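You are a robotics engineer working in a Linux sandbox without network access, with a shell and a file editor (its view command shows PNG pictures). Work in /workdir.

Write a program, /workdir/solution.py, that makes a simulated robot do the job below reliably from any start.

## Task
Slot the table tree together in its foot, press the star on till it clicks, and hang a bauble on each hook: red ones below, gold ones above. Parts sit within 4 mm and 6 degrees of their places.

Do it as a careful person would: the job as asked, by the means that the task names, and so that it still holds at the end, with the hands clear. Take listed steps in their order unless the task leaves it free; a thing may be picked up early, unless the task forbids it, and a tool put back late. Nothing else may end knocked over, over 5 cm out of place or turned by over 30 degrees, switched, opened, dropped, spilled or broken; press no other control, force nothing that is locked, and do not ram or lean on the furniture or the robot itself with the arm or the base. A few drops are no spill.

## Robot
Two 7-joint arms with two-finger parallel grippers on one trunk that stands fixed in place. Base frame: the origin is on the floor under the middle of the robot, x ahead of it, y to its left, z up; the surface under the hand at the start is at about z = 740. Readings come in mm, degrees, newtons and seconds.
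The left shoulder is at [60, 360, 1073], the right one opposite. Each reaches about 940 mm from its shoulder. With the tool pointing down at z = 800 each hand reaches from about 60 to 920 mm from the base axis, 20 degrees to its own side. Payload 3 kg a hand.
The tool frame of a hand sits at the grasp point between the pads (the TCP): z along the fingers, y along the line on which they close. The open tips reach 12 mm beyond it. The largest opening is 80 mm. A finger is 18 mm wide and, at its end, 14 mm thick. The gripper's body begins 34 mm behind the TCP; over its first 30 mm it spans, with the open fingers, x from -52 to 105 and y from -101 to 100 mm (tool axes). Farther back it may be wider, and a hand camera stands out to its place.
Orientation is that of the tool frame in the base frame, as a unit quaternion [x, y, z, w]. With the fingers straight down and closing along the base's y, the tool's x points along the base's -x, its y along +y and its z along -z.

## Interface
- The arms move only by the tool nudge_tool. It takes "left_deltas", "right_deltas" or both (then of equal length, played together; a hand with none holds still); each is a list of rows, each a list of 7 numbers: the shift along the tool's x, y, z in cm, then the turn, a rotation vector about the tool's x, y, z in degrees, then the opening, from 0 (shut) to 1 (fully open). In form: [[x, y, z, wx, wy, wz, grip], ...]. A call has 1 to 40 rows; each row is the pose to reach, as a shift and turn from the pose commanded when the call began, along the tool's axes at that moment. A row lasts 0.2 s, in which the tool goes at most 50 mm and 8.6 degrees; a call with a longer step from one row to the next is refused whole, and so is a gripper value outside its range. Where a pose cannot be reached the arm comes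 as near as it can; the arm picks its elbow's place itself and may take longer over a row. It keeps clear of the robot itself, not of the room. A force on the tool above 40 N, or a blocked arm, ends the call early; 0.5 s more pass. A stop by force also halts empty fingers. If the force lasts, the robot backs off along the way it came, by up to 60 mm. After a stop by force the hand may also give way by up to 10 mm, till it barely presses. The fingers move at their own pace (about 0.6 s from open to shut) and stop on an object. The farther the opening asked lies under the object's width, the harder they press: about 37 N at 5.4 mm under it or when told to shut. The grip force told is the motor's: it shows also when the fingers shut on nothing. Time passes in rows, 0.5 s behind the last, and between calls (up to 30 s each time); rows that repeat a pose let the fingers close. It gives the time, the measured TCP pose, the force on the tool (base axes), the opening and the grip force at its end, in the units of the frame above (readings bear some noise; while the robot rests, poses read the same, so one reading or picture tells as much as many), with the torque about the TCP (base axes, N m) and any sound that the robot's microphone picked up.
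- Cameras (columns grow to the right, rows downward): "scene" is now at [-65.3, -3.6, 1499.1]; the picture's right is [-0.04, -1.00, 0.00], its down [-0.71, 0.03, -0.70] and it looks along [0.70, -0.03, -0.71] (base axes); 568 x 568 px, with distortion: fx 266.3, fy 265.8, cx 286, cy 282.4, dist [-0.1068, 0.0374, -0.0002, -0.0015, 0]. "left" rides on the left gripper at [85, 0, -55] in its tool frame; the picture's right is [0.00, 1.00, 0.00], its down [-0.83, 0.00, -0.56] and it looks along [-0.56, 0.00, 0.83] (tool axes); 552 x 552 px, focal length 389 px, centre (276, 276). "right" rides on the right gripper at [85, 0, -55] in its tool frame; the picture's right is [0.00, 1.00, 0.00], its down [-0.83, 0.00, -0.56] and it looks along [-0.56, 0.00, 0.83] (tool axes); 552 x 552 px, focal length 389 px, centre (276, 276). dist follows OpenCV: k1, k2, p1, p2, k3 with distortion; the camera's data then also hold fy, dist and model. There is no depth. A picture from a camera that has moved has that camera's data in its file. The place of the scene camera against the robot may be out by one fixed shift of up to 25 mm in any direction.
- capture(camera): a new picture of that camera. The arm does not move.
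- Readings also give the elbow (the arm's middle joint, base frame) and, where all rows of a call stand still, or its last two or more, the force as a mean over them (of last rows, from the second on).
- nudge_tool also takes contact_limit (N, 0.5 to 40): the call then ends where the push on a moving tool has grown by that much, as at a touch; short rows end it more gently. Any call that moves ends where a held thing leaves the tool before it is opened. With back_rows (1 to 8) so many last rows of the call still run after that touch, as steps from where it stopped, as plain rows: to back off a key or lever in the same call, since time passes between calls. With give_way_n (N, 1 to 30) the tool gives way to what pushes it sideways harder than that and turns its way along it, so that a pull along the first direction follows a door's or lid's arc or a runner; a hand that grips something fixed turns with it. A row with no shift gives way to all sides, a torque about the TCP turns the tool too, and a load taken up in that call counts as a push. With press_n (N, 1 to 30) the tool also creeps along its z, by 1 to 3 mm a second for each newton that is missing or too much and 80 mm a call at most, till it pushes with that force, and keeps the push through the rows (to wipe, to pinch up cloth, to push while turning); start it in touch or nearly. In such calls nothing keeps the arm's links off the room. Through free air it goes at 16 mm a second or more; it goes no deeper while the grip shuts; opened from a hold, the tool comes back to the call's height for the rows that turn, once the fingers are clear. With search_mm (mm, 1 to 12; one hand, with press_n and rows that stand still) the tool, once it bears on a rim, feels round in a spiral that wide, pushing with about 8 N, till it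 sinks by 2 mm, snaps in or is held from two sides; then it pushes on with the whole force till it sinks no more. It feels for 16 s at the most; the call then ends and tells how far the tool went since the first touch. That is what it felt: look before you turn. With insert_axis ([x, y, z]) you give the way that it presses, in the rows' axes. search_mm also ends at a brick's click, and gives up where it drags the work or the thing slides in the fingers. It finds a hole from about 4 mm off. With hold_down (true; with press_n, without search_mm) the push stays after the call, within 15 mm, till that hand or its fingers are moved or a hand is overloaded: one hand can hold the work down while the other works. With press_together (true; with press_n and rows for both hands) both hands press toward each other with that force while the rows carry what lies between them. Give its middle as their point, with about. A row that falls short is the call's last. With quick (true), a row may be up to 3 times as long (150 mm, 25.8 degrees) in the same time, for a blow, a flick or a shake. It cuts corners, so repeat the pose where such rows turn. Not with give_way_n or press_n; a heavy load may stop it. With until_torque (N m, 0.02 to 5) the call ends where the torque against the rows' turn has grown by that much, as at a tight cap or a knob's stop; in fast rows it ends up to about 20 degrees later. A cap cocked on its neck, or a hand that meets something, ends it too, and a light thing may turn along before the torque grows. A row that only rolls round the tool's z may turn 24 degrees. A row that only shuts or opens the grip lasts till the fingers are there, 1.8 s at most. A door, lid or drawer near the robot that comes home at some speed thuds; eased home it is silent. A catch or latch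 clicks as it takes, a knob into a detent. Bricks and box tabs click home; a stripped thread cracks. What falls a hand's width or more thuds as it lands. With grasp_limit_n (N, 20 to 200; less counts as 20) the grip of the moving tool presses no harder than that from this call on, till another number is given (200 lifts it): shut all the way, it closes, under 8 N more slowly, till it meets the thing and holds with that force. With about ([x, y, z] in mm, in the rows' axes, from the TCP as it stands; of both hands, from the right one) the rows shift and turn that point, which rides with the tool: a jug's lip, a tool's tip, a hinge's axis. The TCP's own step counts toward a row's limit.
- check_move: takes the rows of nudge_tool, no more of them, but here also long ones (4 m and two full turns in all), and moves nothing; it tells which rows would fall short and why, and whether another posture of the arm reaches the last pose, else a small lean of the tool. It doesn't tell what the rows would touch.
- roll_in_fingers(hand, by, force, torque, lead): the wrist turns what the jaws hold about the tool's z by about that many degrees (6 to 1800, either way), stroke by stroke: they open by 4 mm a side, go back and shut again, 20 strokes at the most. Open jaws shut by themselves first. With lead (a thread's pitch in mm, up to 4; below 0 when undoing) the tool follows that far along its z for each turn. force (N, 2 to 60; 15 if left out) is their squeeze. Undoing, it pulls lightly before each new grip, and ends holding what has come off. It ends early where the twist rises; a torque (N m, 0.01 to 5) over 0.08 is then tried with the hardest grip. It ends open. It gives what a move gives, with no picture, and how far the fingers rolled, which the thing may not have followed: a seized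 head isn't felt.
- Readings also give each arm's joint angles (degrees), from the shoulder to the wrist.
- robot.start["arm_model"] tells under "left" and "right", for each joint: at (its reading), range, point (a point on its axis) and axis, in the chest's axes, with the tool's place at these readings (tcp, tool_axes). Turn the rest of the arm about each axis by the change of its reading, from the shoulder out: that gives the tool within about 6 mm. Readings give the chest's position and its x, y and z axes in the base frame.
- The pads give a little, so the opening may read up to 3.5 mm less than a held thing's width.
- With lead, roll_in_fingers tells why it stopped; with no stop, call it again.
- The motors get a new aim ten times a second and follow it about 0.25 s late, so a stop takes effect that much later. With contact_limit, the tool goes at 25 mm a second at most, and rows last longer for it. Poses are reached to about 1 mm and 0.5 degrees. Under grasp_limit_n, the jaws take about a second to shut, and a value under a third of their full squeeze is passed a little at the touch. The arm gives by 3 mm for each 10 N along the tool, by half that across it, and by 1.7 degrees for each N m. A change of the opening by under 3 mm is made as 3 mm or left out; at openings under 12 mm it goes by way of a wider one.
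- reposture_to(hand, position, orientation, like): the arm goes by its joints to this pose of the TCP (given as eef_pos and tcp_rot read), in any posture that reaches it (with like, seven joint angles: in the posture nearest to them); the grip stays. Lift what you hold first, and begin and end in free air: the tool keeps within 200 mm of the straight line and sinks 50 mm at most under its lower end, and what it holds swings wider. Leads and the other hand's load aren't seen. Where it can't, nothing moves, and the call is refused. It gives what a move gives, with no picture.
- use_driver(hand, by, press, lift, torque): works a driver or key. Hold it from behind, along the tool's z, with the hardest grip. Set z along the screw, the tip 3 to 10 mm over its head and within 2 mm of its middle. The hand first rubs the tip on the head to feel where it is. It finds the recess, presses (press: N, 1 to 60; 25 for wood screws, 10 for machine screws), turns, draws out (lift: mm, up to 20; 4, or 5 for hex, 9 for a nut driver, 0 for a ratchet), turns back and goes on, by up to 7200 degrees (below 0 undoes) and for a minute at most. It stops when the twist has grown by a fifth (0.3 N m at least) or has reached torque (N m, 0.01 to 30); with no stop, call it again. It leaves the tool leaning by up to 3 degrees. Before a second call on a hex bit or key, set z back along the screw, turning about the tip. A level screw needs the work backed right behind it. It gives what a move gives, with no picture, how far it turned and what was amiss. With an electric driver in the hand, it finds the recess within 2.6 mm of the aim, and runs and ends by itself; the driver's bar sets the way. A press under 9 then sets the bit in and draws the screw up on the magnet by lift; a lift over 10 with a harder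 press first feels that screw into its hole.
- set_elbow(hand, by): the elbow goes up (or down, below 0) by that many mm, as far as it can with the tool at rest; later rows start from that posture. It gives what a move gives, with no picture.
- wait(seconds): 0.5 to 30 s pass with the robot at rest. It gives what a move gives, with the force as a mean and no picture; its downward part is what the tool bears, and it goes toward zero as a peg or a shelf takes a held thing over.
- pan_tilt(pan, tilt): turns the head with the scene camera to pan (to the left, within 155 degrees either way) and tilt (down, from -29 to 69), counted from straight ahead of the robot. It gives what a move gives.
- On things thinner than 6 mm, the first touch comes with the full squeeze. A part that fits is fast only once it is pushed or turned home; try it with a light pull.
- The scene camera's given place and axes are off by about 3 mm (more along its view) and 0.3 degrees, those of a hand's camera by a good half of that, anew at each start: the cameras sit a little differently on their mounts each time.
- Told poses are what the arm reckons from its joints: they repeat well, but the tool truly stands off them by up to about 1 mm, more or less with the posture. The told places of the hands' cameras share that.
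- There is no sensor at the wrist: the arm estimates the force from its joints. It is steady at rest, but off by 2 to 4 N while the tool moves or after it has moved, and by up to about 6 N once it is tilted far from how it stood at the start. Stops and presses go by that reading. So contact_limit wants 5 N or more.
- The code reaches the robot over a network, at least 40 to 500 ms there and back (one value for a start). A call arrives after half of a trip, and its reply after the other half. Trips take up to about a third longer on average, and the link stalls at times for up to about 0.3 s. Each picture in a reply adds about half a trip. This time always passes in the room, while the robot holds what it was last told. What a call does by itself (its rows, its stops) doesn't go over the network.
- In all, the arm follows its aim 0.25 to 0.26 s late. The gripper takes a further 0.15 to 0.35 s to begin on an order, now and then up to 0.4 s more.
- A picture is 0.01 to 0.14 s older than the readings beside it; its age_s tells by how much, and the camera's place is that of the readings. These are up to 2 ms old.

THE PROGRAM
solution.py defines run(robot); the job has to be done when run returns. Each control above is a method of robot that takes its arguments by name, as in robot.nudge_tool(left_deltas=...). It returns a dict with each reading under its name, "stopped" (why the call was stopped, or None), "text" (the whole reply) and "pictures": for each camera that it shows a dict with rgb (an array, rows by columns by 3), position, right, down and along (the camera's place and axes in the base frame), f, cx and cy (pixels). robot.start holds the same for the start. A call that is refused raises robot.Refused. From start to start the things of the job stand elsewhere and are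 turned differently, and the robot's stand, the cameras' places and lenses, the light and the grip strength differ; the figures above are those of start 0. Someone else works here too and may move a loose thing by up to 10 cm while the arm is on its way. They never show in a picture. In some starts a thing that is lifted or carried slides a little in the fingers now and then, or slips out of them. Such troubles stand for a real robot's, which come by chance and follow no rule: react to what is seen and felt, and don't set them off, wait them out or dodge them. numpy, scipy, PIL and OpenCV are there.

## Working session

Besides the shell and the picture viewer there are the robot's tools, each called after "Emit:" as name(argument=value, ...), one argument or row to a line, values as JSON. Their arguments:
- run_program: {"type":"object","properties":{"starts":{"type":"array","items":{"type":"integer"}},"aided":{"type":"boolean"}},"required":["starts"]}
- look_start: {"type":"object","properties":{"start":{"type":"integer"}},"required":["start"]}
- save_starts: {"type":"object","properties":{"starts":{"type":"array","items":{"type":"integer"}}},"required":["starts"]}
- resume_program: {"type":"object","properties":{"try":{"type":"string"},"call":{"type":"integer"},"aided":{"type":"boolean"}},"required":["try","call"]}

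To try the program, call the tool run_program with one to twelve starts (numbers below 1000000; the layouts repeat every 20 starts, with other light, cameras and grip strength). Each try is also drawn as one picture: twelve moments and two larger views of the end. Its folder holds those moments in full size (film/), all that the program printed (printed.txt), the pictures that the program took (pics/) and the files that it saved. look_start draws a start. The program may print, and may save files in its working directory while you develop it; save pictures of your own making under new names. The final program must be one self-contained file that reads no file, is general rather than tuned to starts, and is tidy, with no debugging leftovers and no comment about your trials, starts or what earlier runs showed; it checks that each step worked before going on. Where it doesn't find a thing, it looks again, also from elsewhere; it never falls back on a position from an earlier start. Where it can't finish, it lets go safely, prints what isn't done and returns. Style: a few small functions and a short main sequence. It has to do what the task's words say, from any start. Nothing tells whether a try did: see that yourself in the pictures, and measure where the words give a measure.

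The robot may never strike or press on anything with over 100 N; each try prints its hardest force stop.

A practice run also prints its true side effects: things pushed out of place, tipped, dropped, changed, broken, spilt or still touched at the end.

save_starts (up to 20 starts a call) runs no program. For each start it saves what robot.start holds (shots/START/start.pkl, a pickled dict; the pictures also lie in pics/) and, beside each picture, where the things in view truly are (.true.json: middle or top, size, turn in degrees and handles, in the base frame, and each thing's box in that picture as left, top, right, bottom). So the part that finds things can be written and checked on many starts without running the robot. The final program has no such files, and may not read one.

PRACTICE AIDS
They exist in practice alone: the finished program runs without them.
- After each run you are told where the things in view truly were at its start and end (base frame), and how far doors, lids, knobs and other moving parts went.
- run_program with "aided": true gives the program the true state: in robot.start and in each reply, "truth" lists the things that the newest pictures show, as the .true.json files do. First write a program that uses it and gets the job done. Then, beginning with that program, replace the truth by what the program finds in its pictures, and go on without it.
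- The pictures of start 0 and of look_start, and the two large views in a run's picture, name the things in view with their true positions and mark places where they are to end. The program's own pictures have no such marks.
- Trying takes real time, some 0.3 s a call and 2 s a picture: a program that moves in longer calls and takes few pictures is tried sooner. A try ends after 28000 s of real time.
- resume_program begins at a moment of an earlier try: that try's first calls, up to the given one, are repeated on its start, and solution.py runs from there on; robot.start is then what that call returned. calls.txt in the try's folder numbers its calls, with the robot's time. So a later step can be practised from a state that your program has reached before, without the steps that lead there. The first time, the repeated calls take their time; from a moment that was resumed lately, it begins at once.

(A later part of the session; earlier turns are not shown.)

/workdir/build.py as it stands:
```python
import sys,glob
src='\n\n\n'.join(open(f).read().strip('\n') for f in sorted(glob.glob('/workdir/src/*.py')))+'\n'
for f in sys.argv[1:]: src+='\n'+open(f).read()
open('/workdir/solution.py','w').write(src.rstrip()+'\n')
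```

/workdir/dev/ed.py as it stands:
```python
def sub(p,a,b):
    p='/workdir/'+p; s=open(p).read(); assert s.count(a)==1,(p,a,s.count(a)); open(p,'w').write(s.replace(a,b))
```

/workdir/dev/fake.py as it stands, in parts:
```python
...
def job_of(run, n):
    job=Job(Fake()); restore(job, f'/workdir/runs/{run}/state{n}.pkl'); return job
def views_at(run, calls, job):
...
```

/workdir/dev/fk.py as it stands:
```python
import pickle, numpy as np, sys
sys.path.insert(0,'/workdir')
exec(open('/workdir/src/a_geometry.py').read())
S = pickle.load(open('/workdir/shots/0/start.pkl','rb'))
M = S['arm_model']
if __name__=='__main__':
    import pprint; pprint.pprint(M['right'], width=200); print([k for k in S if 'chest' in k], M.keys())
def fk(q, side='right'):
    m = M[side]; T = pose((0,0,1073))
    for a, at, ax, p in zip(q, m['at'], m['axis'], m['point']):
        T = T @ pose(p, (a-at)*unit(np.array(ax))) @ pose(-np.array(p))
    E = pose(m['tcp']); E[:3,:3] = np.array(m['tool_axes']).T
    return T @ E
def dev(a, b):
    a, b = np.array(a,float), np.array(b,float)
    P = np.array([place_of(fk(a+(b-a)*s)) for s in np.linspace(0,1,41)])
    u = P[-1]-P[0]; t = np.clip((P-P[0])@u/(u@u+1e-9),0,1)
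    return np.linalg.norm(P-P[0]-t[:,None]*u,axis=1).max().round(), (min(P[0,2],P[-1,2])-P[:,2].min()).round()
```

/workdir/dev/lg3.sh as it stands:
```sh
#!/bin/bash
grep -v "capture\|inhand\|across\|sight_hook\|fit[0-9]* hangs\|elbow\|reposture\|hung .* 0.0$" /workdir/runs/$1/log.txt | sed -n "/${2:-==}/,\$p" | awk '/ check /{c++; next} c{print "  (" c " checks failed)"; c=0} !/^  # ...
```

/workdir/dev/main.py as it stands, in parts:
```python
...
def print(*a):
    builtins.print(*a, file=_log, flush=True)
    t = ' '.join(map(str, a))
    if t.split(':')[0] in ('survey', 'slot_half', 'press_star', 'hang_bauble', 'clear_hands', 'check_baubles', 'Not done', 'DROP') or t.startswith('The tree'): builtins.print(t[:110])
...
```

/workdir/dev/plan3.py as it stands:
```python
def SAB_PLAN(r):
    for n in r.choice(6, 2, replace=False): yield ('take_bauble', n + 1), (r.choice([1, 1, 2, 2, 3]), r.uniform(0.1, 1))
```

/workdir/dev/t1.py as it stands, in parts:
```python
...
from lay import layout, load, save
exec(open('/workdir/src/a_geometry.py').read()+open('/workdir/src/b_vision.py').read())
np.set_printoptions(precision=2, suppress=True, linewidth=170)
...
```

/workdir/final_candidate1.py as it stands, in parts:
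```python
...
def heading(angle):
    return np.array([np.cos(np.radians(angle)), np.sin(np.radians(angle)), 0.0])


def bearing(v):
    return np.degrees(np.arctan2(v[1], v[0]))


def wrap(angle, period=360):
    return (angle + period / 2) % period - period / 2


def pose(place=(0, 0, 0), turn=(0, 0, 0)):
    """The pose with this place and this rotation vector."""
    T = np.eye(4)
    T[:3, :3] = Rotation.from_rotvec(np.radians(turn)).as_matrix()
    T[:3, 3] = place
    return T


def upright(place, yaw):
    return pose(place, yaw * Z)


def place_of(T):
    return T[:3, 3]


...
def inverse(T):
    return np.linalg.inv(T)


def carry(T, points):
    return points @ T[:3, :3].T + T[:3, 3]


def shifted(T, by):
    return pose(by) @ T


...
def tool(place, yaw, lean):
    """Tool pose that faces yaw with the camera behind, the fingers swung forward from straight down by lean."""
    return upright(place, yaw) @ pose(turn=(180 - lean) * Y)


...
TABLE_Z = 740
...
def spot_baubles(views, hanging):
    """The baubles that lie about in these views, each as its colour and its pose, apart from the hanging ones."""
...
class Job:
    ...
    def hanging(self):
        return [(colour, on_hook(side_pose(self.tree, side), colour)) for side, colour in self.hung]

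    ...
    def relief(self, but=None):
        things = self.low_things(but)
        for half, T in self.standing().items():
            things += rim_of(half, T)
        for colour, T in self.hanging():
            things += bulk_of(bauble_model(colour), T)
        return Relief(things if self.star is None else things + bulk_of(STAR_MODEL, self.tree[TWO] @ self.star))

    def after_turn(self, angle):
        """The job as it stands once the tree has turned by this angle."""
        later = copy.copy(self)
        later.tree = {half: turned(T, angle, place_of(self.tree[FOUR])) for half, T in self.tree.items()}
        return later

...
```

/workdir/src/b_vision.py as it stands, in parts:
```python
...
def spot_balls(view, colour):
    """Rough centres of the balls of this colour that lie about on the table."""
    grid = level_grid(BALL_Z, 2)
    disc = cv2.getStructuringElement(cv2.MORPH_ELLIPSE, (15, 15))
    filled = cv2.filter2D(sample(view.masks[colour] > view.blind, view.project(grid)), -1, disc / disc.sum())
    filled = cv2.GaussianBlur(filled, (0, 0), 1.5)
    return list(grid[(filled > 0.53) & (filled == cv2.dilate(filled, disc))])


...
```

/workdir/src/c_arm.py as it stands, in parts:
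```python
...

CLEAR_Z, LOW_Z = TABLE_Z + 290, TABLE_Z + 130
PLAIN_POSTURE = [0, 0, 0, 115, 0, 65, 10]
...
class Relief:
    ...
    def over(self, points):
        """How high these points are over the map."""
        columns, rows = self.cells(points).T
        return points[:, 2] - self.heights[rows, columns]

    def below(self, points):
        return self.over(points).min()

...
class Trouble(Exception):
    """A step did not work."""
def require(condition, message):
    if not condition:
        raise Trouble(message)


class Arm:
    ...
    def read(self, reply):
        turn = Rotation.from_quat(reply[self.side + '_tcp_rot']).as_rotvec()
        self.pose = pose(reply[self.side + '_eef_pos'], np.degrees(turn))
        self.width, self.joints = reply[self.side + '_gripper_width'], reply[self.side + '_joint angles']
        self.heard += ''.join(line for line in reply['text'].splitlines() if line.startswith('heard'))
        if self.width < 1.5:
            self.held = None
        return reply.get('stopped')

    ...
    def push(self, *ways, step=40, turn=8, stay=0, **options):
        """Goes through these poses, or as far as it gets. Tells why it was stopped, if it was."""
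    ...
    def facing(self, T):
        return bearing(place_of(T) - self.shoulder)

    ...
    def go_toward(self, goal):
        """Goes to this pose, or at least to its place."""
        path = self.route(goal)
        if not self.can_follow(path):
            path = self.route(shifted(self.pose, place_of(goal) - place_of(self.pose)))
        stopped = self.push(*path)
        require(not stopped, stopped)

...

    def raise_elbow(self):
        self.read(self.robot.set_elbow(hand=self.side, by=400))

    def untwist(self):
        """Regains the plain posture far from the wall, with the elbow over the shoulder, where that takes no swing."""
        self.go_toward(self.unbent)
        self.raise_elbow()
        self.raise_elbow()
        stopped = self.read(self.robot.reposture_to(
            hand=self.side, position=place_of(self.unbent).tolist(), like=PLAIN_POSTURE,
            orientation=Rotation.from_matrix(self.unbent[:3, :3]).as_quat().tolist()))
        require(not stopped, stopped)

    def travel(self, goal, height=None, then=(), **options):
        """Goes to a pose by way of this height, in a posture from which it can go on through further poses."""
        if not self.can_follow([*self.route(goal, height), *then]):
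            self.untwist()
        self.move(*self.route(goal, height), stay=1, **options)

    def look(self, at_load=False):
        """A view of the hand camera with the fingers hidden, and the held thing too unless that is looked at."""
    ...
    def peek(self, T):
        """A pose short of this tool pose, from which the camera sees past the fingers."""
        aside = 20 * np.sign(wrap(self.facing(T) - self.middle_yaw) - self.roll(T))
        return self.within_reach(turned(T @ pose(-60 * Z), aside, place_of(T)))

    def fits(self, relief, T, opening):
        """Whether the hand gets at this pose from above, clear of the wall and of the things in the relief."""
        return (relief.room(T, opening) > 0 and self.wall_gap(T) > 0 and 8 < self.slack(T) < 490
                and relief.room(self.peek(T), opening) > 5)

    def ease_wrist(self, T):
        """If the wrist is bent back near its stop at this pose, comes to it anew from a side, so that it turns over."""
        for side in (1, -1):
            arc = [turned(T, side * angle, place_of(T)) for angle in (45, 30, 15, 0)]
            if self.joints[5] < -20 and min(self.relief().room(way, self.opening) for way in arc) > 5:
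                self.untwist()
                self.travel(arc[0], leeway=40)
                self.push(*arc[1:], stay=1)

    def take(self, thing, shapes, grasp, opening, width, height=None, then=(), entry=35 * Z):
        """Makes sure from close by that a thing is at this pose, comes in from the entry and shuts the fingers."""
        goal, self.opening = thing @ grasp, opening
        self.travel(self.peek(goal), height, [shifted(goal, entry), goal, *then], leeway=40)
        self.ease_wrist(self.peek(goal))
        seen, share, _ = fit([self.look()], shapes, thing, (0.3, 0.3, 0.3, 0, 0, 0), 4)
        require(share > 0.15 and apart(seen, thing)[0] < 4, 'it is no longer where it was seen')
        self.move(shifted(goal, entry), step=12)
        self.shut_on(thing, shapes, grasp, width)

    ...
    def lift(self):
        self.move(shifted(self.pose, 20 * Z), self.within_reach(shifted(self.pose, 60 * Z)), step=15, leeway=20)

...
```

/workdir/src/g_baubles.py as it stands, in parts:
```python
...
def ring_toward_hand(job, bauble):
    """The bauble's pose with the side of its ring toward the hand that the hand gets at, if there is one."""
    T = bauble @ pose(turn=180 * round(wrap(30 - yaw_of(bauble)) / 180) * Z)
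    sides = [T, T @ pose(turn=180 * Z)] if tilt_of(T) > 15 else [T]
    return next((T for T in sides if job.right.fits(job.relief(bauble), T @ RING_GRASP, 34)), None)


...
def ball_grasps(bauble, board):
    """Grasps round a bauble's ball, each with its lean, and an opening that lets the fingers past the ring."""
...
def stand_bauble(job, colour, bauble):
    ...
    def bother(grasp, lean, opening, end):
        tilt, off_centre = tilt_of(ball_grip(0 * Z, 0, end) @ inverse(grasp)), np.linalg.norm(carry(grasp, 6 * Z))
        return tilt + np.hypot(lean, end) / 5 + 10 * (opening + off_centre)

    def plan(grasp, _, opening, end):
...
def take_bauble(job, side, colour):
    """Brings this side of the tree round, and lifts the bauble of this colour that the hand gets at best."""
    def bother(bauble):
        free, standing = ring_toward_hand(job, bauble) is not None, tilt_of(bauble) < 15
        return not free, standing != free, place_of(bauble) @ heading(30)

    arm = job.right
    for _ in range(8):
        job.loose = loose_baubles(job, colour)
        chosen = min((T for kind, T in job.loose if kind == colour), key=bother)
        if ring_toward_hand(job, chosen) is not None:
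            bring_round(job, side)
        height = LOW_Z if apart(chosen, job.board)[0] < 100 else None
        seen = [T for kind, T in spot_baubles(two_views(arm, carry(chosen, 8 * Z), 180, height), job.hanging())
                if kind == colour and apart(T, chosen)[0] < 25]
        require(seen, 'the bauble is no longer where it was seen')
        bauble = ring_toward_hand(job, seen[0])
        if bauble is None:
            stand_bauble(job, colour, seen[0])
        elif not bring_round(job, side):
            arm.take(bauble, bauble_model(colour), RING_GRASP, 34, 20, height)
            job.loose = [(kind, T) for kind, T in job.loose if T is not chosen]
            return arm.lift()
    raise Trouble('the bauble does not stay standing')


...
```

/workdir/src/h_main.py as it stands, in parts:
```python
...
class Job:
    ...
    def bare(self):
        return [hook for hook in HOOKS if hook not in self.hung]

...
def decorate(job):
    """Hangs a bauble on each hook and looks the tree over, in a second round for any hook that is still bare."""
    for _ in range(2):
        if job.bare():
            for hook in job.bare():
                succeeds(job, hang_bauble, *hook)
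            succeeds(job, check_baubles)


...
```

```bash
cd /workdir; f(){ sed -n "$2" runs/057_start$1/log.txt | grep -v capture | sed 's/F=[^]]*]//; s/  */ /g; s/row [0-9, ]* (/(/; s/(1 is at the shoulder)//; s/\.[0-9]\([] ,]\)/\1/g' | cut -c1-150; }; f 21 '296,322p'; echo; f 29 '745,762p'; echo; f 29 '785,798p'
```

```text
 #316 t=484 r 11 p=[450, -78, 867] w=80 q=[17, 10, 18, 143, -2, 24, -28] 
 spot_baubles r[ 511. -127. 767.]y77t1 r[461. -58. 766.]y84t1 g[521. -67. 766.]y-98t2 g[ 501. -187. 768.]y-116t103 g[ 452. -118. 766.]y-93t0
 #319 t=488 r 8 p=[444, -97, 840] w=34 q=[-43, 54, 75, 154, 41, -31, -97] 
 #321 t=491 r 14 p=[489, -19, 1079] w=34 q=[-115, 0, 154, 118, 0, 62, 19] 
 #322 elbow right 492 [-115, 0, 154, 118, 0, 62, 19] None
 #323 elbow right 493 [-115, 0, 154, 118, 0, 62, 19] None
 #324 reposture right 498 [-115, 0, 153, 117, 0, 62, 18] None
 #326 t=503 r 20 p=[444, -96, 840] w=34 q=[-48, 41, 67, 146, 8, 19, -103] 
 #327 t=505 r 7 p=[443, -95, 841] w=34 q=[-41, 47, 70, 157, 27, -28, -82] 
 #329 t=508 r 14 p=[490, -18, 1079] w=34 q=[-115, 0, 154, 117, 0, 63, 18] 
 #330 elbow right 509 [-115, 0, 154, 117, 0, 63, 18] None
 #331 elbow right 510 [-115, 0, 154, 117, 0, 63, 18] None
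 #332 reposture right 515 [-115, 0, 153, 117, -0, 62, 18] None
 #334 t=519 r 13 p=[442, -95, 840] w=34 q=[-45, 37, 70, 149, -133, 39, 117] 
 #335 t=521 r 7 p=[444, -96, 841] w=34 q=[-45, 46, 59, 137, -142, 4, 75] 
 fit30 take red n=1 share=0.42 [460 -58 766] yaw 84 tilt [-0 0]
 #337 t=522 r 4 p=[460, -62, 828] w=34 q=[-24, 46, 42, 121, -142, -16, 65] 
 #338 t=524 r 8 {'contact_limit': 10} p=[460, -61, 794] w=34 q=[-24, 52, 42, 120, -142, -12, 62] 
 #339 GRIP right w=18 t=526 p=[460, -61, 794]
 #339 t=526 r 4 p=[460, -61, 794] w=18 q=[-24, 52, 42, 120, -142, -12, 62] 
 #340 t=528 r 5 p=[459, -61, 854] w=18 q=[-23, 41, 42, 122, -137, -18, 64] 
 #342 t=530 r 13 p=[546, -23, 883] w=0 q=[-31, 42, 61, 127, -120, 25, 92] stopped in (right hand): the held thing left the tool; the commanded pose is
hang_bauble: stopped in (right hand): the held thing left the tool; the commanded pose is now the measured one
 #344 t=534 r 4 p=[546, -23, 883] w=34 q=[-31, 42, 61, 127, -120, 25, 92] 

 fit_halves 0.82 four [734 24 746] yaw -71 tilt [-0 -0] two [734 25. 746] yaw -160 tilt [-0 0]
 #776 t=1189 r 11 p=[418, -168, 864] w=79 q=[36, 0, -8, 157, -5, 19, 34] 
 #779 t=1193 r 11 p=[429, -187, 865] w=79 q=[35, 0, -10, 157, 6, 20, -35] 
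 spot_baubles r[ 448. -170. 767.]y134t42 g[458. -85. 766.]y39t1 g[543. -95. 767.]y39t1
 #782 t=1199 r 14 p=[415, -198, 842] w=34 q=[123, -28, -105, 168, 21, -20, -143] 
 fit51 take red n=1 share=0.89 [ 447 -169 767] yaw 134 tilt [-31 28]
 #784 t=1200 r 3 p=[431, -173, 823] w=34 q=[130, -30, -114, 161, 12, -6, -155] 
 #785 t=1203 r 8 {'contact_limit': 10} p=[432, -173, 790] w=34 q=[138, -36, -124, 159, 11, -12, -158] 
 #786 GRIP right w=18 t=1205 p=[431, -173, 790]
 #786 t=1205 r 4 p=[431, -173, 790] w=18 q=[138, -36, -124, 159, 11, -12, -158] 
 #787 t=1206 r 5 p=[432, -174, 849] w=18 q=[120, -27, -104, 162, 10, -3, -152] 
 #789 t=1211 r 21 p=[506, -111, 877] w=0 q=[120, -59, -110, 139, -114, 19, -3] stopped in (right hand): the held thing left the tool; the commanded po
hang_bauble: stopped in (right hand): the held thing left the tool; the commanded pose is now the measured one
 #791 t=1214 r 4 p=[506, -112, 877] w=34 q=[120, -59, -110, 139, -114, 19, -3] 

 #821 t=1258 r 11 p=[502, -108, 859] w=79 q=[55, 15, -24, 137, 18, 26, -43] 
 spot_baubles r[511. -96. 770.]y-76t108 g[458. -85. 767.]y36t0 g[542. -95. 767.]y-142t0
 #826 t=1268 r 34 p=[501, -101, 833] w=43 q=[59, 20, -25, 140, 23, 13, -184] 
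 fit53 take red n=1 share=0.91 [511 -96 769] yaw -76 tilt [-121 28. ]
 #828 t=1269 r 3 p=[509, -96, 809] w=43 q=[40, 23, -7, 138, 20, 10, -205] 
 #829 t=1272 r 8 {'contact_limit': 10} p=[510, -96, 774] w=43 q=[30, 28, 2, 137, 8, 5, -196] 
 #830 GRIP right w=24 t=1274 p=[510, -96, 774]
 #830 t=1274 r 4 p=[510, -96, 774] w=24 q=[30, 28, 2, 137, 8, 5, -196] 
 #831 t=1275 r 5 p=[510, -96, 834] w=24 q=[27, 18, 3, 139, 3, 12, -192] 
 #833 t=1280 r 30 p=[460, -157, 870] w=0 q=[53, 15, -20, 131, -16, 58, -42] stopped in (right hand): the held thing left the tool; the commanded pose 
hang_bauble: stopped in (right hand): the held thing left the tool; the commanded pose is now the measured one
```

```bash
cd /workdir && f(){ sed -n "$2" runs/057_start$1/log.txt | grep -v capture | sed 's/F=[^]]*]//; s/  */ /g; s/row [0-9, ]* (/(/; s/(1 is at the shoulder)//; s/\.[0-9]\([] ,]\)/\1/g; s/ q=[^]]*]//' | cut -c1-190; }; f 22 '513,650p' | grep -v "elbow\|reposture" | awk '!/^ #[0-9]+ t=/ || /stopped|heard|contact/'; grep -n "force on the tool\|40 N\|above" runs/057_start22/log.txt | grep -v "changed by" | cut -c1-250
```

```text
== hang_bauble ['near', 'red'] call 521 t 845.0
 fit_halves 0.65 four [706 -4 745] yaw -50 tilt [-0. -0.] two [706 -4 745] yaw -140 tilt [ 0 -0. ]
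 fit54 hangs red n=1 share=0.00 [755 -63 785] yaw 129 tilt [0. 0.]
 spot_baubles g[531. -89. 767.]y48t2
 spot_baubles g[531. -89. 763.]y86t119
 spot_baubles 
 spot_baubles r[633. -59. 769.]y-73t44 g[532. -88. 765.]y-46t85
 spot_baubles r[645. -51. 753.]y-25t73 g[530. -89. 766.]y47t1
hang_bauble: the hand has no room to pick it up
 fit_halves 0.65 four [706 -4 745] yaw -50 tilt [-0 -0] two [707 -4 745] yaw -140 tilt [0 0. ]
 fit55 hangs red n=1 share=0.00 [755 -63 785] yaw 129 tilt [0 0]
 spot_baubles g[531. -89. 766.]y51t1
 spot_baubles g[531. -89. 764.]y-44t39
 spot_baubles 
 spot_baubles r[633. -59. 769.]y-17t92 g[532. -88. 765.]y-77t95
 spot_baubles g[530. -89. 765.]y47t0
hang_bauble: the bauble is no longer where it was seen
 fit_halves 0.65 four [706 -4 745] yaw -50 tilt [-0 -0] two [707 -4 745] yaw -140 tilt [0 0. ]
 fit56 hangs red n=1 share=0.00 [755 -63 785. ] yaw 129 tilt [0 0]
 spot_baubles g[531. -89. 766.]y50t1
 spot_baubles g[531. -89. 763.]y136t43
 spot_baubles 
 spot_baubles r[632. -59. 770.]y136t91 g[531. -89. 766.]y53t1
 spot_baubles g[530. -89. 766.]y48t1
hang_bauble: the bauble is no longer where it was seen
 fit_halves 0.67 four [706 -5. 745] yaw -50 tilt [-0 -0] two [707 -5. 744] yaw -140 tilt [ 0 -0. ]
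 fit57 hangs red n=1 share=0.00 [755 -63 785. ] yaw 129 tilt [0 0]
 spot_baubles g[531. -89. 766.]y50t1
 spot_baubles g[531. -89. 763.]y105t43
 spot_baubles 
 spot_baubles r[632. -59. 770.]y170t92 g[532. -88. 765.]y137t111
 spot_baubles r[645. -51. 752.]y156t72 g[530. -89. 765.]y-136t2
hang_bauble: the hand has no room to pick it up
== hang_bauble ['near', 'gold'] call 670 t 1068.9
438:  #450 t=725.5 r 8 {'contact_limit': 10} p=[455.5, -183.4, 770.5] F=[-0.1, 0.3, -1.0] w=41.9 q=[149, -32, -137, 147, -5, 13, -98] stopped in row 8 (right hand): the force on the tool passed its limit at 40 N (the readings are from after the stop)
```

```bash
cd /workdir && rm -rf src_bak5 && cp -r src src_bak5 && cat > /tmp/e.py <<'EOF'
exec(open('/workdir/dev/ed.py').read())
sub('src/c_arm.py', '''        self.width, self.joints = reply[self.side + '_gripper_width'], reply[self.side + '_joint angles']
''', '''        self.width, self.joints = reply[self.side + '_gripper_width'], reply[self.side + '_joint angles']
        self.elbow_z = reply[self.side + '_elbow'][2]
''')
sub('src/c_arm.py', '''    def raise_elbow(self):
        self.read(self.robot.set_elbow(hand=self.side, by=400))
''', '''    def shift_elbow(self, by=400):
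        self.read(self.robot.set_elbow(hand=self.side, by=by))
''')
sub('src/c_arm.py', '''        self.go_toward(self.unbent)
        self.raise_elbow()
        self.raise_elbow()
        stopped = self.read(self.robot.reposture_to(
            hand=self.side, position=place_of(self.unbent).tolist(), like=PLAIN_POSTURE,
            orientation=Rotation.from_matrix(self.unbent[:3, :3]).as_quat().tolist()))
        require(not stopped, stopped)
''', '''        self.go_toward(self.unbent)
        for _ in range(5):
            self.shift_elbow()
            self.shift_elbow()
            try:
                stopped = self.read(self.robot.reposture_to(
                    hand=self.side, position=place_of(self.unbent).tolist(), like=PLAIN_POSTURE,
                    orientation=Rotation.from_matrix(self.unbent[:3, :3]).as_quat().tolist()))
                return require(not stopped, stopped)
            except self.robot.Refused:
                sixth_axis = heading(90 - self.joints[6])
                self.push(self.pose @ pose(turn=20 * sixth_axis), stay=1)
        raise Trouble(f'the {self.side} arm does not untwist')
''')
sub('src/c_arm.py', '''            self.raise_elbow()
        return self.look()''', '''            self.shift_elbow()
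        return self.look()''')
s = open('src/c_arm.py').read()
a, b = s.index('    def ease_wrist'), s.index('    def take(self')
s = s[:a] + '''    def ease_wrist(self, T):
        """Swings the elbow out if the fingers point outward at a pose near by, so that the wrist can turn over."""
        if T[:3, 2] @ heading(self.facing(T)) > 0.4 and self.slack(T) > 200 and self.elbow_z > ELBOW_OUT + 20:
            self.shift_elbow(ELBOW_OUT - self.elbow_z)

''' + s[b:]
open('src/c_arm.py', 'w').write(s)
sub('src/c_arm.py', '''        self.travel(self.peek(goal), height, [shifted(goal, entry), goal, *then], leeway=40)
        self.ease_wrist(self.peek(goal))
''', '''        self.ease_wrist(goal)
        self.travel(self.peek(goal), height, [shifted(goal, entry), goal, *then], leeway=40)
''')
sub('src/c_arm.py', "CLEAR_Z, LOW_Z = TABLE_Z + 290, TABLE_Z + 130", "CLEAR_Z, LOW_Z, ELBOW_OUT = TABLE_Z + 290, TABLE_Z + 130, 1275")
sub('src/g_baubles.py', '''        return tilt + np.hypot(lean, end) / 5 + 10 * (opening + off_centre)
''', '''        twist = abs(wrap(bearing((bauble @ grasp)[:3, 1]) - job.right.facing(bauble) - 100))
        return tilt + np.hypot(lean, end) / 5 + 10 * (opening + off_centre) + max(twist - 100, 0)
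''')
sub('src/h_main.py', '''in a second round for any hook that is still bare."""
    for _ in range(2):''', '''in further rounds while any hook is still bare."""
    for _ in range(3):''')
EOF
python /tmp/e.py && cat > /tmp/a.py <<'EOF'
exec(open('/workdir/dev/fake.py').read())
EOF
cat dev/fake.py; ls runs/057_start22/*.pkl; python - <<'EOF'
import re
exec(open('/workdir/dev/fk.py').read().replace("__name__=='__main__'","False"))
def slack(T):
    x,y,z = carry(inverse(T), np.array([60,-360,1073]))+207*Z
    return 719-np.hypot(z,np.hypot(x,y)-88)
RG = tool(23.3*Z,0,40)@pose(-6*Z)
for p in ((410,-120),(500,-100),(600,-100),(600,0),(650,0),(700,0)):
    print(p, round(slack(upright((*p,766),38)@RG)))
EOF
```

```text
exec(open('/workdir/dev/v1.py').read())
import builtins, os; P=builtins.print
_m=open('/workdir/dev/main.py').read()
exec(_m[_m.index('NAMES ='):_m.index('def print')]+_m[_m.index('def restore'):_m.index('def succeeds')])
class Fake:
    start=pickle.load(open('/workdir/shots/0/start.pkl','rb'))
def job_of(run, n):
    job=Job(Fake()); restore(job, f'/workdir/runs/{run}/state{n}.pkl'); return job
def views_at(run, calls, job):
    caps = [int(l.split()[0][1:]) for l in open(f'/workdir/runs/{run}/log.txt') if ' capture' in l]
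    pics = sorted(f for f in glob.glob(f'/workdir/runs/{run}/pics/*.png') if not os.path.basename(f).startswith('000'))
    out = []
    for c in calls:
        f = pics[caps.index(c)]; arm = job.right if 'right' in f else job.left
        v = View(load(f), arm.mount)
        T = v.told @ inverse(CAMERA)
        for points in fingers(T, 80): v.hide((points[:, None] + 2 * CORNERS).reshape(-1, 3))
        out.append(v)
    return out
def last_job(run):
    return job_of(run, max(int(f.split('state')[-1][:-4]) for f in glob.glob(f'/workdir/runs/{run}/state*.pkl')))
runs/057_start22/state0.pkl
runs/057_start22/state137.pkl
runs/057_start22/state174.pkl
runs/057_start22/state300.pkl
runs/057_start22/state336.pkl
runs/057_start22/state40.pkl
runs/057_start22/state486.pkl
runs/057_start22/state521.pkl
runs/057_start22/state670.pkl
runs/057_start22/state733.pkl
runs/057_start22/state744.pkl
runs/057_start22/state833.pkl
runs/057_start22/state844.pkl
runs/057_start22/state87.pkl
(410, -120) 437
(500, -100) 365
(600, -100) 286
(600, 0) 240
(650, 0) 201
(700, 0) 160
```

```bash
cd /workdir && python build.py && sed -n '528,541p;566,576p' runs/057_start22/log.txt | grep "capture" | tr '\n' ' '; cat > /tmp/a.py <<'EOF'
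exec(open('/workdir/dev/fake.py').read())
job = job_of('057_start22', 521)
L=[l for l in open('/workdir/runs/057_start22/log.txt')]
def caps(a,b): return [int(l.split()[0][1:]) for l in L[a:b] if ' capture' in l][-2:]
A, B = views_at('057_start22', caps(528,541), job), views_at('057_start22', caps(566,576), job)
import cv2
bs = spot_baubles(A, job.hanging()); spot_baubles(B, job.hanging())
ims=[]
for v in A+B:
    im = v.rgb.copy(); im[v.blind>0]//=2; ims.append(cv2.resize(im,(400,400)))
cv2.imwrite('/workdir/pics/x.png', np.hstack(ims)[...,::-1])
T = [T for c,T in bs if c=='red'][0]; job.loose = bs
P(place_of(T), T[:3,2], job.hung)
grasps = list(ball_grasps(T, job.board))
for angle in range(-90,91,15):
    later = job.after_turn(angle).relief(T)
    P(angle, sum(job.right.fits(later, T@g, o) for g,_,o in grasps), round(later.below(place_of(T)[None]+13*Z)))
EOF
python /tmp/a.py 2>&1 | tail -16
```

```text
  #538 capture {'camera': 'right'}   #541 capture {'camera': 'right'}   #544 capture {'camera': 'right'}   #547 capture {'camera': 'right'}   #550 capture {'camera': 'right'}   #581 capture {'camera': 'right'}   #584 capture {'camera': 'right'}   #587 capture {'camera': 'right'}   #590 capture {'camera': 'right'}   spot_baubles r[645. -51. 753.]y-25t73 g[530. -89. 766.]y47t1
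  spot_baubles g[530. -89. 765.]y47t0
[645.  -50.7 752.5] [0.5 0.8 0.3] [('far', 'red'), ('far', 'gold'), ('left', 'red'), ('left', 'gold')]
-90 0 -53
-75 0 26
-60 1 26
-45 1 26
-30 0 26
-15 0 26
0 0 -92
15 0 26
30 0 26
45 1 26
60 0 26
75 0 26
90 0 -93
```

View /workdir/pics/x.png

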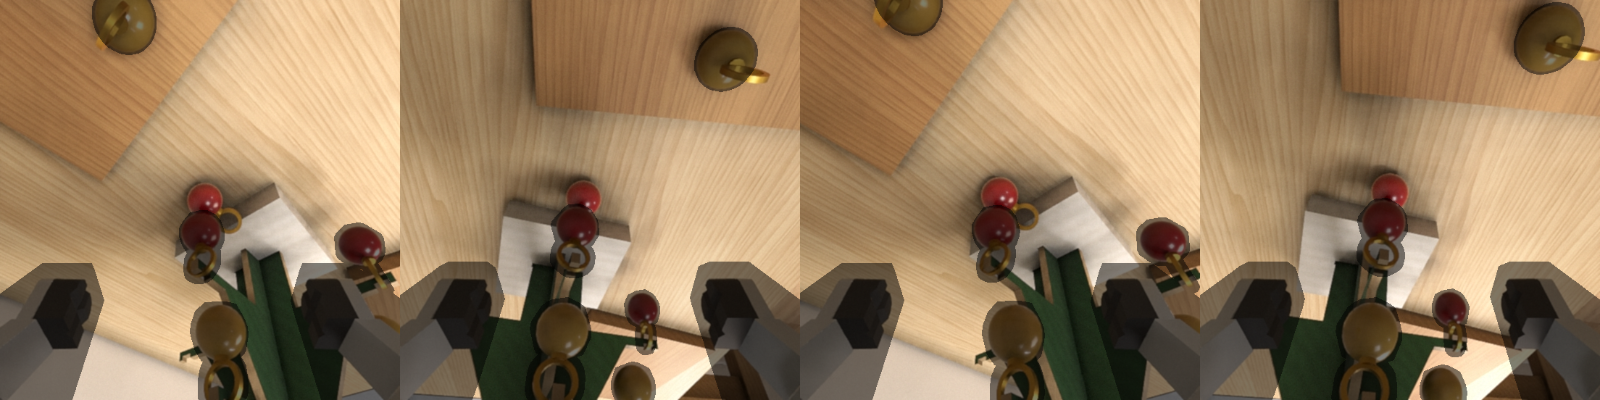

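```bash
cd /workdir && cat > /tmp/e.py <<'EOF'
exec(open('/workdir/dev/ed.py').read())
sub('src/g_baubles.py', '''        if ring_toward_hand(job, chosen) is not None:
            bring_round''', '''        job.loose = [(kind, T) for kind, T in job.loose if T is not chosen]
        if ring_toward_hand(job, chosen) is not None:
            bring_round''')
sub('src/g_baubles.py', '''            job.loose = [(kind, T) for kind, T in job.loose if T is not chosen]
            return arm.lift()''', '''            return arm.lift()''')
sub('src/b_vision.py', 'filled > 0.53', 'filled > 0.44')
EOF
python /tmp/e.py && python build.py && python /tmp/a.py 2>&1 | head -3; cat > /tmp/b.py <<'EOF'
# old against new threshold on logged view pairs
exec(open('/workdir/dev/fake.py').read())
import re, time
diff = n = 0
for run in ('057_start26','057_start28','057_start22'):
    L=open(f'/workdir/runs/{run}/log.txt').read().split('\n'); state=0; caps=[]
    for l in L:
        if l.startswith('=='): state=int(l.split('call ')[1].split()[0])
        if ' capture' in l: caps.append(int(l.split()[0][1:]))
        if l.startswith('  spot_baubles'):
            job=job_of(run,state if state else 40); cs=caps[-2:]; caps=[]
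            if not cs or 'hang' not in ''.join(x for x in L if f'call {state} ' in x): continue
            import io, contextlib
            with contextlib.redirect_stdout(io.StringIO()):
                bs=spot_baubles(views_at(run,cs,job), job.hanging() if not job.hung else job.hanging())
            n+=1; old=len(re.findall(r'[rg]\[',l))
            if old!=len(bs): diff+=1; P(run,cs,l[14:140],'|',[(c[0],place_of(T).round().tolist()) for c,T in bs])
P(n,diff)
EOF
timeout 550 python /tmp/b.py 2>&1 | cut -c1-330 | tail -20
```

```text
  spot_baubles r[645. -51. 753.]y-25t73 g[530. -89. 766.]y47t1
  spot_baubles r[645. -51. 752.]y158t70 g[530. -89. 765.]y47t0
[645.  -50.7 752.5] [0.5 0.8 0.3] [('far', 'red'), ('far', 'gold'), ('left', 'red'), ('left', 'gold')]
057_start26 [436, 439]  r[ 538. -137.  766.]y61t1 r[516. -56. 766.]y60t3 g[581. -98. 769.]y-142t91 g[ 579. -132.  768.]y120t100 | [('r', [708.0, 83.0, 765.0]), ('r', [538.0, -137.0, 766.0]), ('r', [516.0, -56.0, 766.0]), ('g', [581.0, -98.0, 769.0]), ('g', [579.0, -132.0, 768.0])]
057_start26 [472, 476]  r[517. -55. 765.]y60t1 r[ 540. -137.  766.]y-115t3 g[582. -97. 768.]y36t100 g[ 580. -131.  768.]y114t102 | [('r', [517.0, -55.0, 765.0]), ('r', [701.0, 73.0, 766.0]), ('r', [540.0, -137.0, 766.0]), ('g', [582.0, -97.0, 768.0]), ('g', [580.0, -131.0, 768.0]), ('g', [811.0, 185.0, 762.0])]
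057_start26 [479, 482]  r[ 538. -137.  767.]y62t3 r[516. -56. 766.]y-118t2 g[581. -98. 769.]y-142t93 g[ 578. -132.  769.]y-62t100 | [('r', [706.0, 81.0, 767.0]), ('r', [538.0, -137.0, 767.0]), ('r', [516.0, -56.0, 766.0]), ('g', [581.0, -98.0, 769.0]), ('g', [578.0, -132.0, 769.0])]
057_start28 [341, 344]  r[426. -98. 766.]y-133t1 r[423. -13. 766.]y-134t1 g[467. -54. 766.]y-132t1 | [('r', [426.0, -98.0, 766.0]), ('r', [728.0, 59.0, 766.0]), ('r', [423.0, -13.0, 766.0]), ('g', [467.0, -54.0, 766.0])]
057_start28 [528, 531]  r[424. -14. 766.]y-133t0 | [('r', [689.0, 22.0, 771.0]), ('r', [424.0, -14.0, 766.0]), ('g', [766.0, 39.0, 770.0])]
057_start22 [395, 398]  r[484. -51. 766.]y-128t2 g[446. -97. 766.]y53t2 g[531. -89. 766.]y-134t1 | [('r', [484.0, -51.0, 766.0]), ('r', [694.0, 69.0, 768.0]), ('g', [446.0, -97.0, 766.0]), ('g', [531.0, -89.0, 766.0])]
057_start22 [433, 437]  r[ 454. -182.  766.]y23t84 r[633. -64. 754.]y-144t2 g[446. -97. 766.]y-131t1 g[531. -89. 766.]y50t1 | [('r', [454.0, -182.0, 766.0]), ('r', [681.0, 84.0, 766.0]), ('r', [633.0, -64.0, 754.0]), ('g', [446.0, -97.0, 766.0]), ('g', [531.0, -89.0, 766.0]), ('g', [805.0, 203.0, 762.0])]
057_start22 [440, 443]  r[ 455. -182.  766.]y-155t85 g[531. -89. 766.]y-130t2 g[446. -97. 766.]y51t2 | [('r', [455.0, -182.0, 766.0]), ('r', [688.0, 90.0, 772.0]), ('g', [531.0, -89.0, 766.0]), ('g', [446.0, -97.0, 766.0])]
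057_start22 [461, 464]  r[ 454. -182.  766.]y-162t42 r[632. -65. 756.]y34t2 g[446. -97. 766.]y-131t0 g[531. -89. 766.]y49t1 | [('r', [454.0, -182.0, 766.0]), ('r', [681.0, 84.0, 766.0]), ('r', [632.0, -65.0, 756.0]), ('g', [446.0, -97.0, 766.0]), ('g', [531.0, -89.0, 766.0]), ('g', [803.0, 204.0, 762.0])]
057_start22 [467, 470]  r[ 455. -182.  766.]y-158t40 g[446. -97. 766.]y-129t1 g[531. -89. 766.]y-136t1 | [('r', [695.0, 98.0, 768.0]), ('r', [455.0, -182.0, 766.0]), ('g', [446.0, -97.0, 766.0]), ('g', [531.0, -89.0, 766.0])]
057_start22 [587, 590]  g[530. -89. 765.]y47t0 | [('r', [645.0, -51.0, 752.0]), ('g', [530.0, -89.0, 765.0])]
057_start22 [627, 630]  g[530. -89. 766.]y48t1 | [('r', [645.0, -51.0, 753.0]), ('g', [530.0, -89.0, 766.0])]
92 12
```

```bash
cd /workdir && sed -i 's/filled > 0.44/filled > 0.53/' solution.py && timeout 550 python /tmp/b.py 2>&1 | cut -c1-26 | tail -20; python build.py
```

```text
057_start26 [436, 439]  r[
057_start26 [472, 476]  r[
057_start26 [479, 482]  r[
057_start28 [341, 344]  r[
057_start28 [528, 531]  r[
057_start22 [395, 398]  r[
057_start22 [433, 437]  r[
057_start22 [440, 443]  r[
057_start22 [461, 464]  r[
057_start22 [467, 470]  r[
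057_start22 [587, 590]  g[
057_start22 [627, 630]  g[
92 12
```

```bash
cd /workdir && head -8 dev/v1.py | cut -c1-200; sed -i 's/filled > 0.44/filled > 0.53/' src/b_vision.py && timeout 550 python /tmp/b.py 2>&1 | cut -c1-24 | tail -20 | tr '\n' ' '; sed -i 's/filled > 0.53/filled > 0.44/' src/b_vision.py; grep -n "filled >" src/b_vision.py
```

```text
exec(open('/workdir/dev/off.py').read())
import pickle, time
_quiet[0] = 1
def views_of(run, nums, side='right'):
    st = pickle.load(open(sorted(glob.glob(f'/workdir/runs/{run}/state*.pkl'), key=lambda f: len(f))[-1], 'rb'))
    return [View(load(f'/workdir/runs/{run}/pics/{n:03d}_{side}.png'), st['mounts'][side == 'right']) for n in nums]
def crop(views, shapes, T, r=40, n=130):
    out = []
057_start26 [436, 439]   057_start26 [472, 476]   057_start26 [479, 482]   057_start28 [341, 344]   057_start28 [528, 531]   057_start22 [395, 398]   057_start22 [433, 437]   057_start22 [440, 443]   057_start22 [461, 464]   057_start22 [467, 470]   92 10 170:    return list(grid[(filled > 0.44) & (filled == cv2.dilate(filled, disc))])
```

```bash
cd /workdir && python build.py dev/log.py dev/main.py dev/plan3.py dev/sab.py && python -m pyflakes solution.py 2>/dev/null | head -5; grep -n "raise_elbow" -r src dev/*.py | head
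```

```text
(no output)
```

Emit:
run_program(
  starts=[21,27,29,24,25,33],
  aided=true,
)

```text
start 21: the program ran to its end; ended at 1502 s after 1123 calls; force stops 0; side effects: tree bauble5 on the floor; picture: runs/062_start21/film.png
truly, at the start (base frame, mm): tree foot middle [702.0, 13.0, 750.0], turned -148.0 degrees; four-hook tree half middle [923.0, 104.0, 844.0], turned -153.0 degrees; two-hook tree half middle [905.0, 185.0, 850.0], turned -153.0 degrees; hanging bauble middle [460.0, -58.0, 776.0], turned -99.0 degrees; hanging bauble middle [510.0, -126.0, 776.0], turned -99.0 degrees; hanging bauble middle [451.0, -117.0, 776.0], turned -99.0 degrees; hanging bauble middle [520.0, -67.0, 776.0], turned -99.0 degrees; hanging bauble middle [442.0, -176.0, 776.0], turned -99.0 degrees; hanging bauble middle [501.0, -185.0, 776.0], turned -99.0 degrees; tree star middle [570.0, -135.0, 785.0], turned 171.0 degrees; bauble board middle [510.0, -126.0, 751.0], turned -99.0 degrees
truly, at the end (base frame, mm): tree foot middle [701.0, 14.0, 750.0], turned -148.0 degrees; four-hook tree half middle [700.0, 14.0, 846.0], turned -148.0 degrees; two-hook tree half middle [695.0, 24.0, 852.0], turned 121.0 degrees; hanging bauble middle [661.0, 79.0, 795.0], turned 121.0 degrees; hanging bauble middle [766.0, 55.0, 795.0], turned 33.0 degrees; hanging bauble middle [753.0, 47.0, 855.0], turned 32.0 degrees; hanging bauble middle [647.0, -19.0, 855.0], turned -146.0 degrees; hanging bauble middle [668.0, 68.0, 855.0], turned 121.0 degrees; tree star middle [700.0, 14.0, 975.0], turned 80.0 degrees; bauble board middle [512.0, -126.0, 751.0], turned -99.0 degrees
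DROP: hang_bauble call 265 from [ 442.8 -177.   826.1]
hang_bauble: the held thing left the tool
DROP: hang_bauble call 448 from [ 443.3 -177.3  825.9]
hang_bauble: the held thing left the tool
hang_bauble: the red bauble is nowhere to be seen
hang_bauble: the red bauble is nowhere to be seen
hang_bauble: the red bauble is nowhere to be seen
hang_bauble: the red bauble is nowhere to be seen
hang_bauble: the red bauble is nowhere to be seen
hang_bauble: the red bauble is nowhere to be seen
hang_bauble: the red bauble is nowhere to be seen
hang_bauble: the red bauble is nowhere to be seen
hang_bauble: the red bauble is nowhere to be seen
hang_bauble: the red bauble is nowhere to be seen
hang_bauble: the red bauble is nowhere to be seen
hang_bauble: the red bauble is nowhere to be seen
Not done: hang a red bauble on the near side.

start 27: the program ran to its end; ended at 1582 s after 914 calls; force stops 0; side effects: none; picture: runs/062_start27/film.png
truly, at the start (base frame, mm): tree foot middle [677.0, 4.0, 750.0], turned -114.0 degrees; four-hook tree half middle [930.0, 73.0, 844.0], turned -146.0 degrees; two-hook tree half middle [904.0, 152.0, 850.0], turned -146.0 degrees; hanging bauble middle [525.0, -77.0, 776.0], turned -118.0 degrees; hanging bauble middle [549.0, -158.0, 776.0], turned -118.0 degrees; hanging bauble middle [496.0, -130.0, 776.0], turned -118.0 degrees; hanging bauble middle [577.0, -105.0, 776.0], turned -118.0 degrees; hanging bauble middle [468.0, -182.0, 776.0], turned -118.0 degrees; hanging bauble middle [521.0, -211.0, 776.0], turned -118.0 degrees; tree star middle [602.0, -187.0, 785.0], turned 152.0 degrees; bauble board middle [549.0, -158.0, 751.0], turned -118.0 degrees
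truly, at the end (base frame, mm): tree foot middle [674.0, 1.0, 750.0], turned -60.0 degrees; four-hook tree half middle [674.0, 1.0, 846.0], turned -61.0 degrees; two-hook tree half middle [664.0, -5.0, 852.0], turned -150.0 degrees; hanging bauble middle [607.0, -38.0, 795.0], turned -150.0 degrees; hanging bauble middle [636.0, 68.0, 795.0], turned 119.0 degrees; hanging bauble middle [705.0, -55.0, 855.0], turned -60.0 degrees; hanging bauble middle [618.0, -31.0, 855.0], turned -149.0 degrees; hanging bauble middle [711.0, -66.0, 795.0], turned 119.0 degrees; hanging bauble middle [643.0, 56.0, 855.0], turned 119.0 degrees; tree star middle [673.0, 1.0, 975.0], turned 135.0 degrees; bauble board middle [550.0, -159.0, 751.0], turned -118.0 degrees
DROP: hang_bauble call 237 from [563.9 -25.3 861.3]
hang_bauble: the held thing left the tool
hang_bauble: the hand has no room to pick it up
hang_bauble: the hand has no room to pick it up
hang_bauble: the hand has no room to pick it up
hang_bauble: the hand has no room to pick it up
DROP: hang_bauble call 493 from [ 496.8 -130.   827.5]
hang_bauble: the held thing left the tool
hang_bauble: stopped in row 8 (right hand): the held thing left the tool; the commanded pose is now the measur
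The tree is done.

start 29: the program ran to its end; ended at 1424 s after 942 calls; force stops 0; side effects: none; picture: runs/062_start29/film.png
truly, at the start (base frame, mm): tree foot middle [733.0, 24.0, 750.0], turned -152.0 degrees; four-hook tree half middle [926.0, 101.0, 844.0], turned -127.0 degrees; two-hook tree half middle [875.0, 166.0, 850.0], turned -127.0 degrees; hanging bauble middle [506.0, -48.0, 776.0], turned -141.0 degrees; hanging bauble middle [497.0, -133.0, 776.0], turned -141.0 degrees; hanging bauble middle [459.0, -86.0, 776.0], turned -141.0 degrees; hanging bauble middle [544.0, -95.0, 776.0], turned -141.0 degrees; hanging bauble middle [412.0, -123.0, 776.0], turned -141.0 degrees; hanging bauble middle [450.0, -170.0, 776.0], turned -141.0 degrees; tree star middle [534.0, -180.0, 785.0], turned 129.0 degrees; bauble board middle [497.0, -133.0, 751.0], turned -141.0 degrees
truly, at the end (base frame, mm): tree foot middle [730.0, 27.0, 750.0], turned -160.0 degrees; four-hook tree half middle [730.0, 27.0, 846.0], turned -160.0 degrees; two-hook tree half middle [727.0, 37.0, 852.0], turned 110.0 degrees; hanging bauble middle [659.0, -1.0, 796.0], turned -159.0 degrees; hanging bauble middle [703.0, 98.0, 796.0], turned 109.0 degrees; hanging bauble middle [672.0, 5.0, 856.0], turned -153.0 degrees; hanging bauble middle [651.0, 54.0, 751.0], turned 9.0 degrees; hanging bauble middle [803.0, 54.0, 795.0], turned 21.0 degrees; hanging bauble middle [789.0, 49.0, 855.0], turned 21.0 degrees; tree star middle [730.0, 27.0, 975.0], turned 72.0 degrees; bauble board middle [497.0, -133.0, 751.0], turned -141.0 degrees
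DROP: hang_bauble call 418 from [649.6 -58.4 860.8]
hang_bauble: the held thing left the tool
DROP: hang_bauble call 459 from [543.9 -95.1 826.6]
hang_bauble: the held thing left the tool
hang_bauble: the bauble is no longer where it was seen
hang_bauble: the bauble is no longer where it was seen
hang_bauble: the bauble is no longer where it was seen
hang_bauble: the bauble is no longer where it was seen
hang_bauble: the bauble is no longer where it was seen
hang_bauble: the bauble is no longer where it was seen
hang_bauble: the bauble is no longer where it was seen
hang_bauble: the bauble is no longer where it was seen
hang_bauble: the bauble is no longer where it was seen
hang_bauble: the bauble is no longer where it was seen
Not done: hang a gold bauble on the left side.

start 24: the program ran to its end; ended at 1150 s after 760 calls; force stops 0; side effects: none; picture: runs/062_start24/film.png
truly, at the start (base frame, mm): tree foot middle [722.0, 8.0, 750.0], turned -146.0 degrees; four-hook tree half middle [858.0, 118.0, 844.0], turned -167.0 degrees; two-hook tree half middle [861.0, 201.0, 850.0], turned -167.0 degrees; hanging bauble middle [605.0, -95.0, 776.0], turned -154.0 degrees; hanging bauble middle [577.0, -175.0, 776.0], turned -154.0 degrees; hanging bauble middle [551.0, -121.0, 776.0], turned -154.0 degrees; hanging bauble middle [631.0, -149.0, 776.0], turned -154.0 degrees; hanging bauble middle [497.0, -147.0, 776.0], turned -154.0 degrees; hanging bauble middle [523.0, -201.0, 776.0], turned -154.0 degrees; tree star middle [604.0, -229.0, 785.0], turned 116.0 degrees; bauble board middle [577.0, -175.0, 751.0], turned -154.0 degrees
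truly, at the end (base frame, mm): tree foot middle [723.0, 13.0, 750.0], turned -146.0 degrees; four-hook tree half middle [723.0, 13.0, 846.0], turned -145.0 degrees; two-hook tree half middle [717.0, 22.0, 852.0], turned 124.0 degrees; hanging bauble middle [786.0, 57.0, 795.0], turned 34.0 degrees; hanging bauble middle [679.0, 78.0, 795.0], turned 126.0 degrees; hanging bauble middle [687.0, 66.0, 855.0], turned 124.0 degrees; hanging bauble middle [670.0, -26.0, 856.0], turned -150.0 degrees; hanging bauble middle [657.0, -31.0, 796.0], turned 35.0 degrees; hanging bauble middle [778.0, 49.0, 858.0], turned 42.0 degrees; tree star middle [723.0, 13.0, 975.0], turned 79.0 degrees; bauble board middle [578.0, -175.0, 751.0], turned -154.0 degrees
DROP: hang_bauble call 218 from [612.  -37.  860.6]
hang_bauble: the held thing left the tool
DROP: hang_bauble call 259 from [ 576.6 -175.   812.3]
hang_bauble: the held thing left the tool
The tree is done.

start 25: the program ran to its end; ended at 853 s after 613 calls; force stops 0; side effects: none; picture: runs/062_start25/film.png
truly, at the start (base frame, mm): tree foot middle [700.0, 18.0, 750.0], turned -148.0 degrees; four-hook tree half middle [871.0, 138.0, 844.0], turned -164.0 degrees; two-hook tree half middle [869.0, 220.0, 850.0], turned -164.0 degrees; hanging bauble middle [501.0, -26.0, 776.0], turned -150.0 degrees; hanging bauble middle [479.0, -108.0, 776.0], turned -150.0 degrees; hanging bauble middle [449.0, -56.0, 776.0], turned -150.0 degrees; hanging bauble middle [531.0, -79.0, 776.0], turned -150.0 degrees; hanging bauble middle [397.0, -86.0, 776.0], turned -150.0 degrees; hanging bauble middle [426.0, -138.0, 776.0], turned -150.0 degrees; tree star middle [508.0, -160.0, 785.0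], turned 120.0 degrees; bauble board middle [479.0, -108.0, 751.0], turned -150.0 degrees; tree board middle [875.0, 180.0, 748.0], turned -164.0 degrees
truly, at the end (base frame, mm): tree foot middle [699.0, 22.0, 750.0], turned -149.0 degrees; four-hook tree half middle [699.0, 21.0, 846.0], turned -149.0 degrees; two-hook tree half middle [693.0, 31.0, 852.0], turned 120.0 degrees; hanging bauble middle [634.0, -18.0, 795.0], turned -145.0 degrees; hanging bauble middle [660.0, 87.0, 795.0], turned 128.0 degrees; hanging bauble middle [752.0, 54.0, 855.0], turned 31.0 degrees; hanging bauble middle [668.0, 75.0, 855.0], turned 120.0 degrees; hanging bauble middle [764.0, 60.0, 795.0], turned 31.0 degrees; hanging bauble middle [645.0, -10.0, 855.0], turned 30.0 degrees; tree star middle [699.0, 22.0, 975.0], turned 79.0 degrees; bauble board middle [479.0, -109.0, 751.0], turned -151.0 degrees
DROP: hang_bauble call 273 from [ 426.5 -138.3  813.3]
hang_bauble: the held thing left the tool
DROP: hang_bauble call 436 from [638.5 -31.3 851.8]
hang_bauble: the held thing left the tool
The tree is done.

start 33: the program ran to its end; ended at 1392 s after 982 calls; force stops 0; side effects: none; picture: runs/062_start33/film.png
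truly, at the start (base frame, mm): tree foot middle [679.0, -4.0, 750.0], turned -113.0 degrees; four-hook tree half middle [840.0, 127.0, 844.0], turned -161.0 degrees; two-hook tree half middle [834.0, 210.0, 850.0], turned -161.0 degrees; hanging bauble middle [484.0, -48.0, 776.0], turned -115.0 degrees; hanging bauble middle [512.0, -127.0, 776.0], turned -115.0 degrees; hanging bauble middle [458.0, -102.0, 776.0], turned -115.0 degrees; hanging bauble middle [538.0, -73.0, 776.0], turned -115.0 degrees; hanging bauble middle [432.0, -156.0, 776.0], turned -115.0 degrees; hanging bauble middle [487.0, -182.0, 776.0], turned -115.0 degrees; tree star middle [567.0, -153.0, 785.0], turned 155.0 degrees; bauble board middle [512.0, -127.0, 751.0], turned -115.0 degrees; tree board middle [842.0, 170.0, 748.0], turned -161.0 degrees
truly, at the end (base frame, mm): tree foot middle [678.0, -6.0, 750.0], turned -114.0 degrees; four-hook tree half middle [678.0, -7.0, 846.0], turned -114.0 degrees; two-hook tree half middle [668.0, -2.0, 852.0], turned 155.0 degrees; hanging bauble middle [609.0, 25.0, 795.0], turned 155.0 degrees; hanging bauble middle [710.0, 64.0, 795.0], turned 66.0 degrees; hanging bauble middle [652.0, -64.0, 855.0], turned 65.0 degrees; hanging bauble middle [620.0, 19.0, 856.0], turned 155.0 degrees; hanging bauble middle [602.0, -29.0, 752.0], turned 173.0 degrees; hanging bauble middle [703.0, 50.0, 855.0], turned 66.0 degrees; tree star middle [678.0, -7.0, 975.0], turned 78.0 degrees; bauble board middle [514.0, -128.0, 751.0], turned -115.0 degrees
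DROP: hang_bauble call 221 from [602.1 -94.2 861.4]
hang_bauble: the held thing left the tool
DROP: hang_bauble call 399 from [583.  -73.9 861.8]
hang_bauble: the held thing left the tool
hang_bauble: the hand has no room to pick it up
hang_bauble: the hand has no room to pick it up
hang_bauble: the hand has no room to pick it up
hang_bauble: the hand has no room to pick it up
hang_bauble: the hand has no room to pick it up
hang_bauble: the hand has no room to pick it up
hang_bauble: the hand has no room to pick it up
hang_bauble: the hand has no room to pick it up
hang_bauble: the hand has no room to pick it up
hang_bauble: the hand has no room to pick it up
hang_bauble: the hand has no room to pick it up
hang_bauble: the hand has no room to pick it up
Not done: hang a red bauble on the near side.
```

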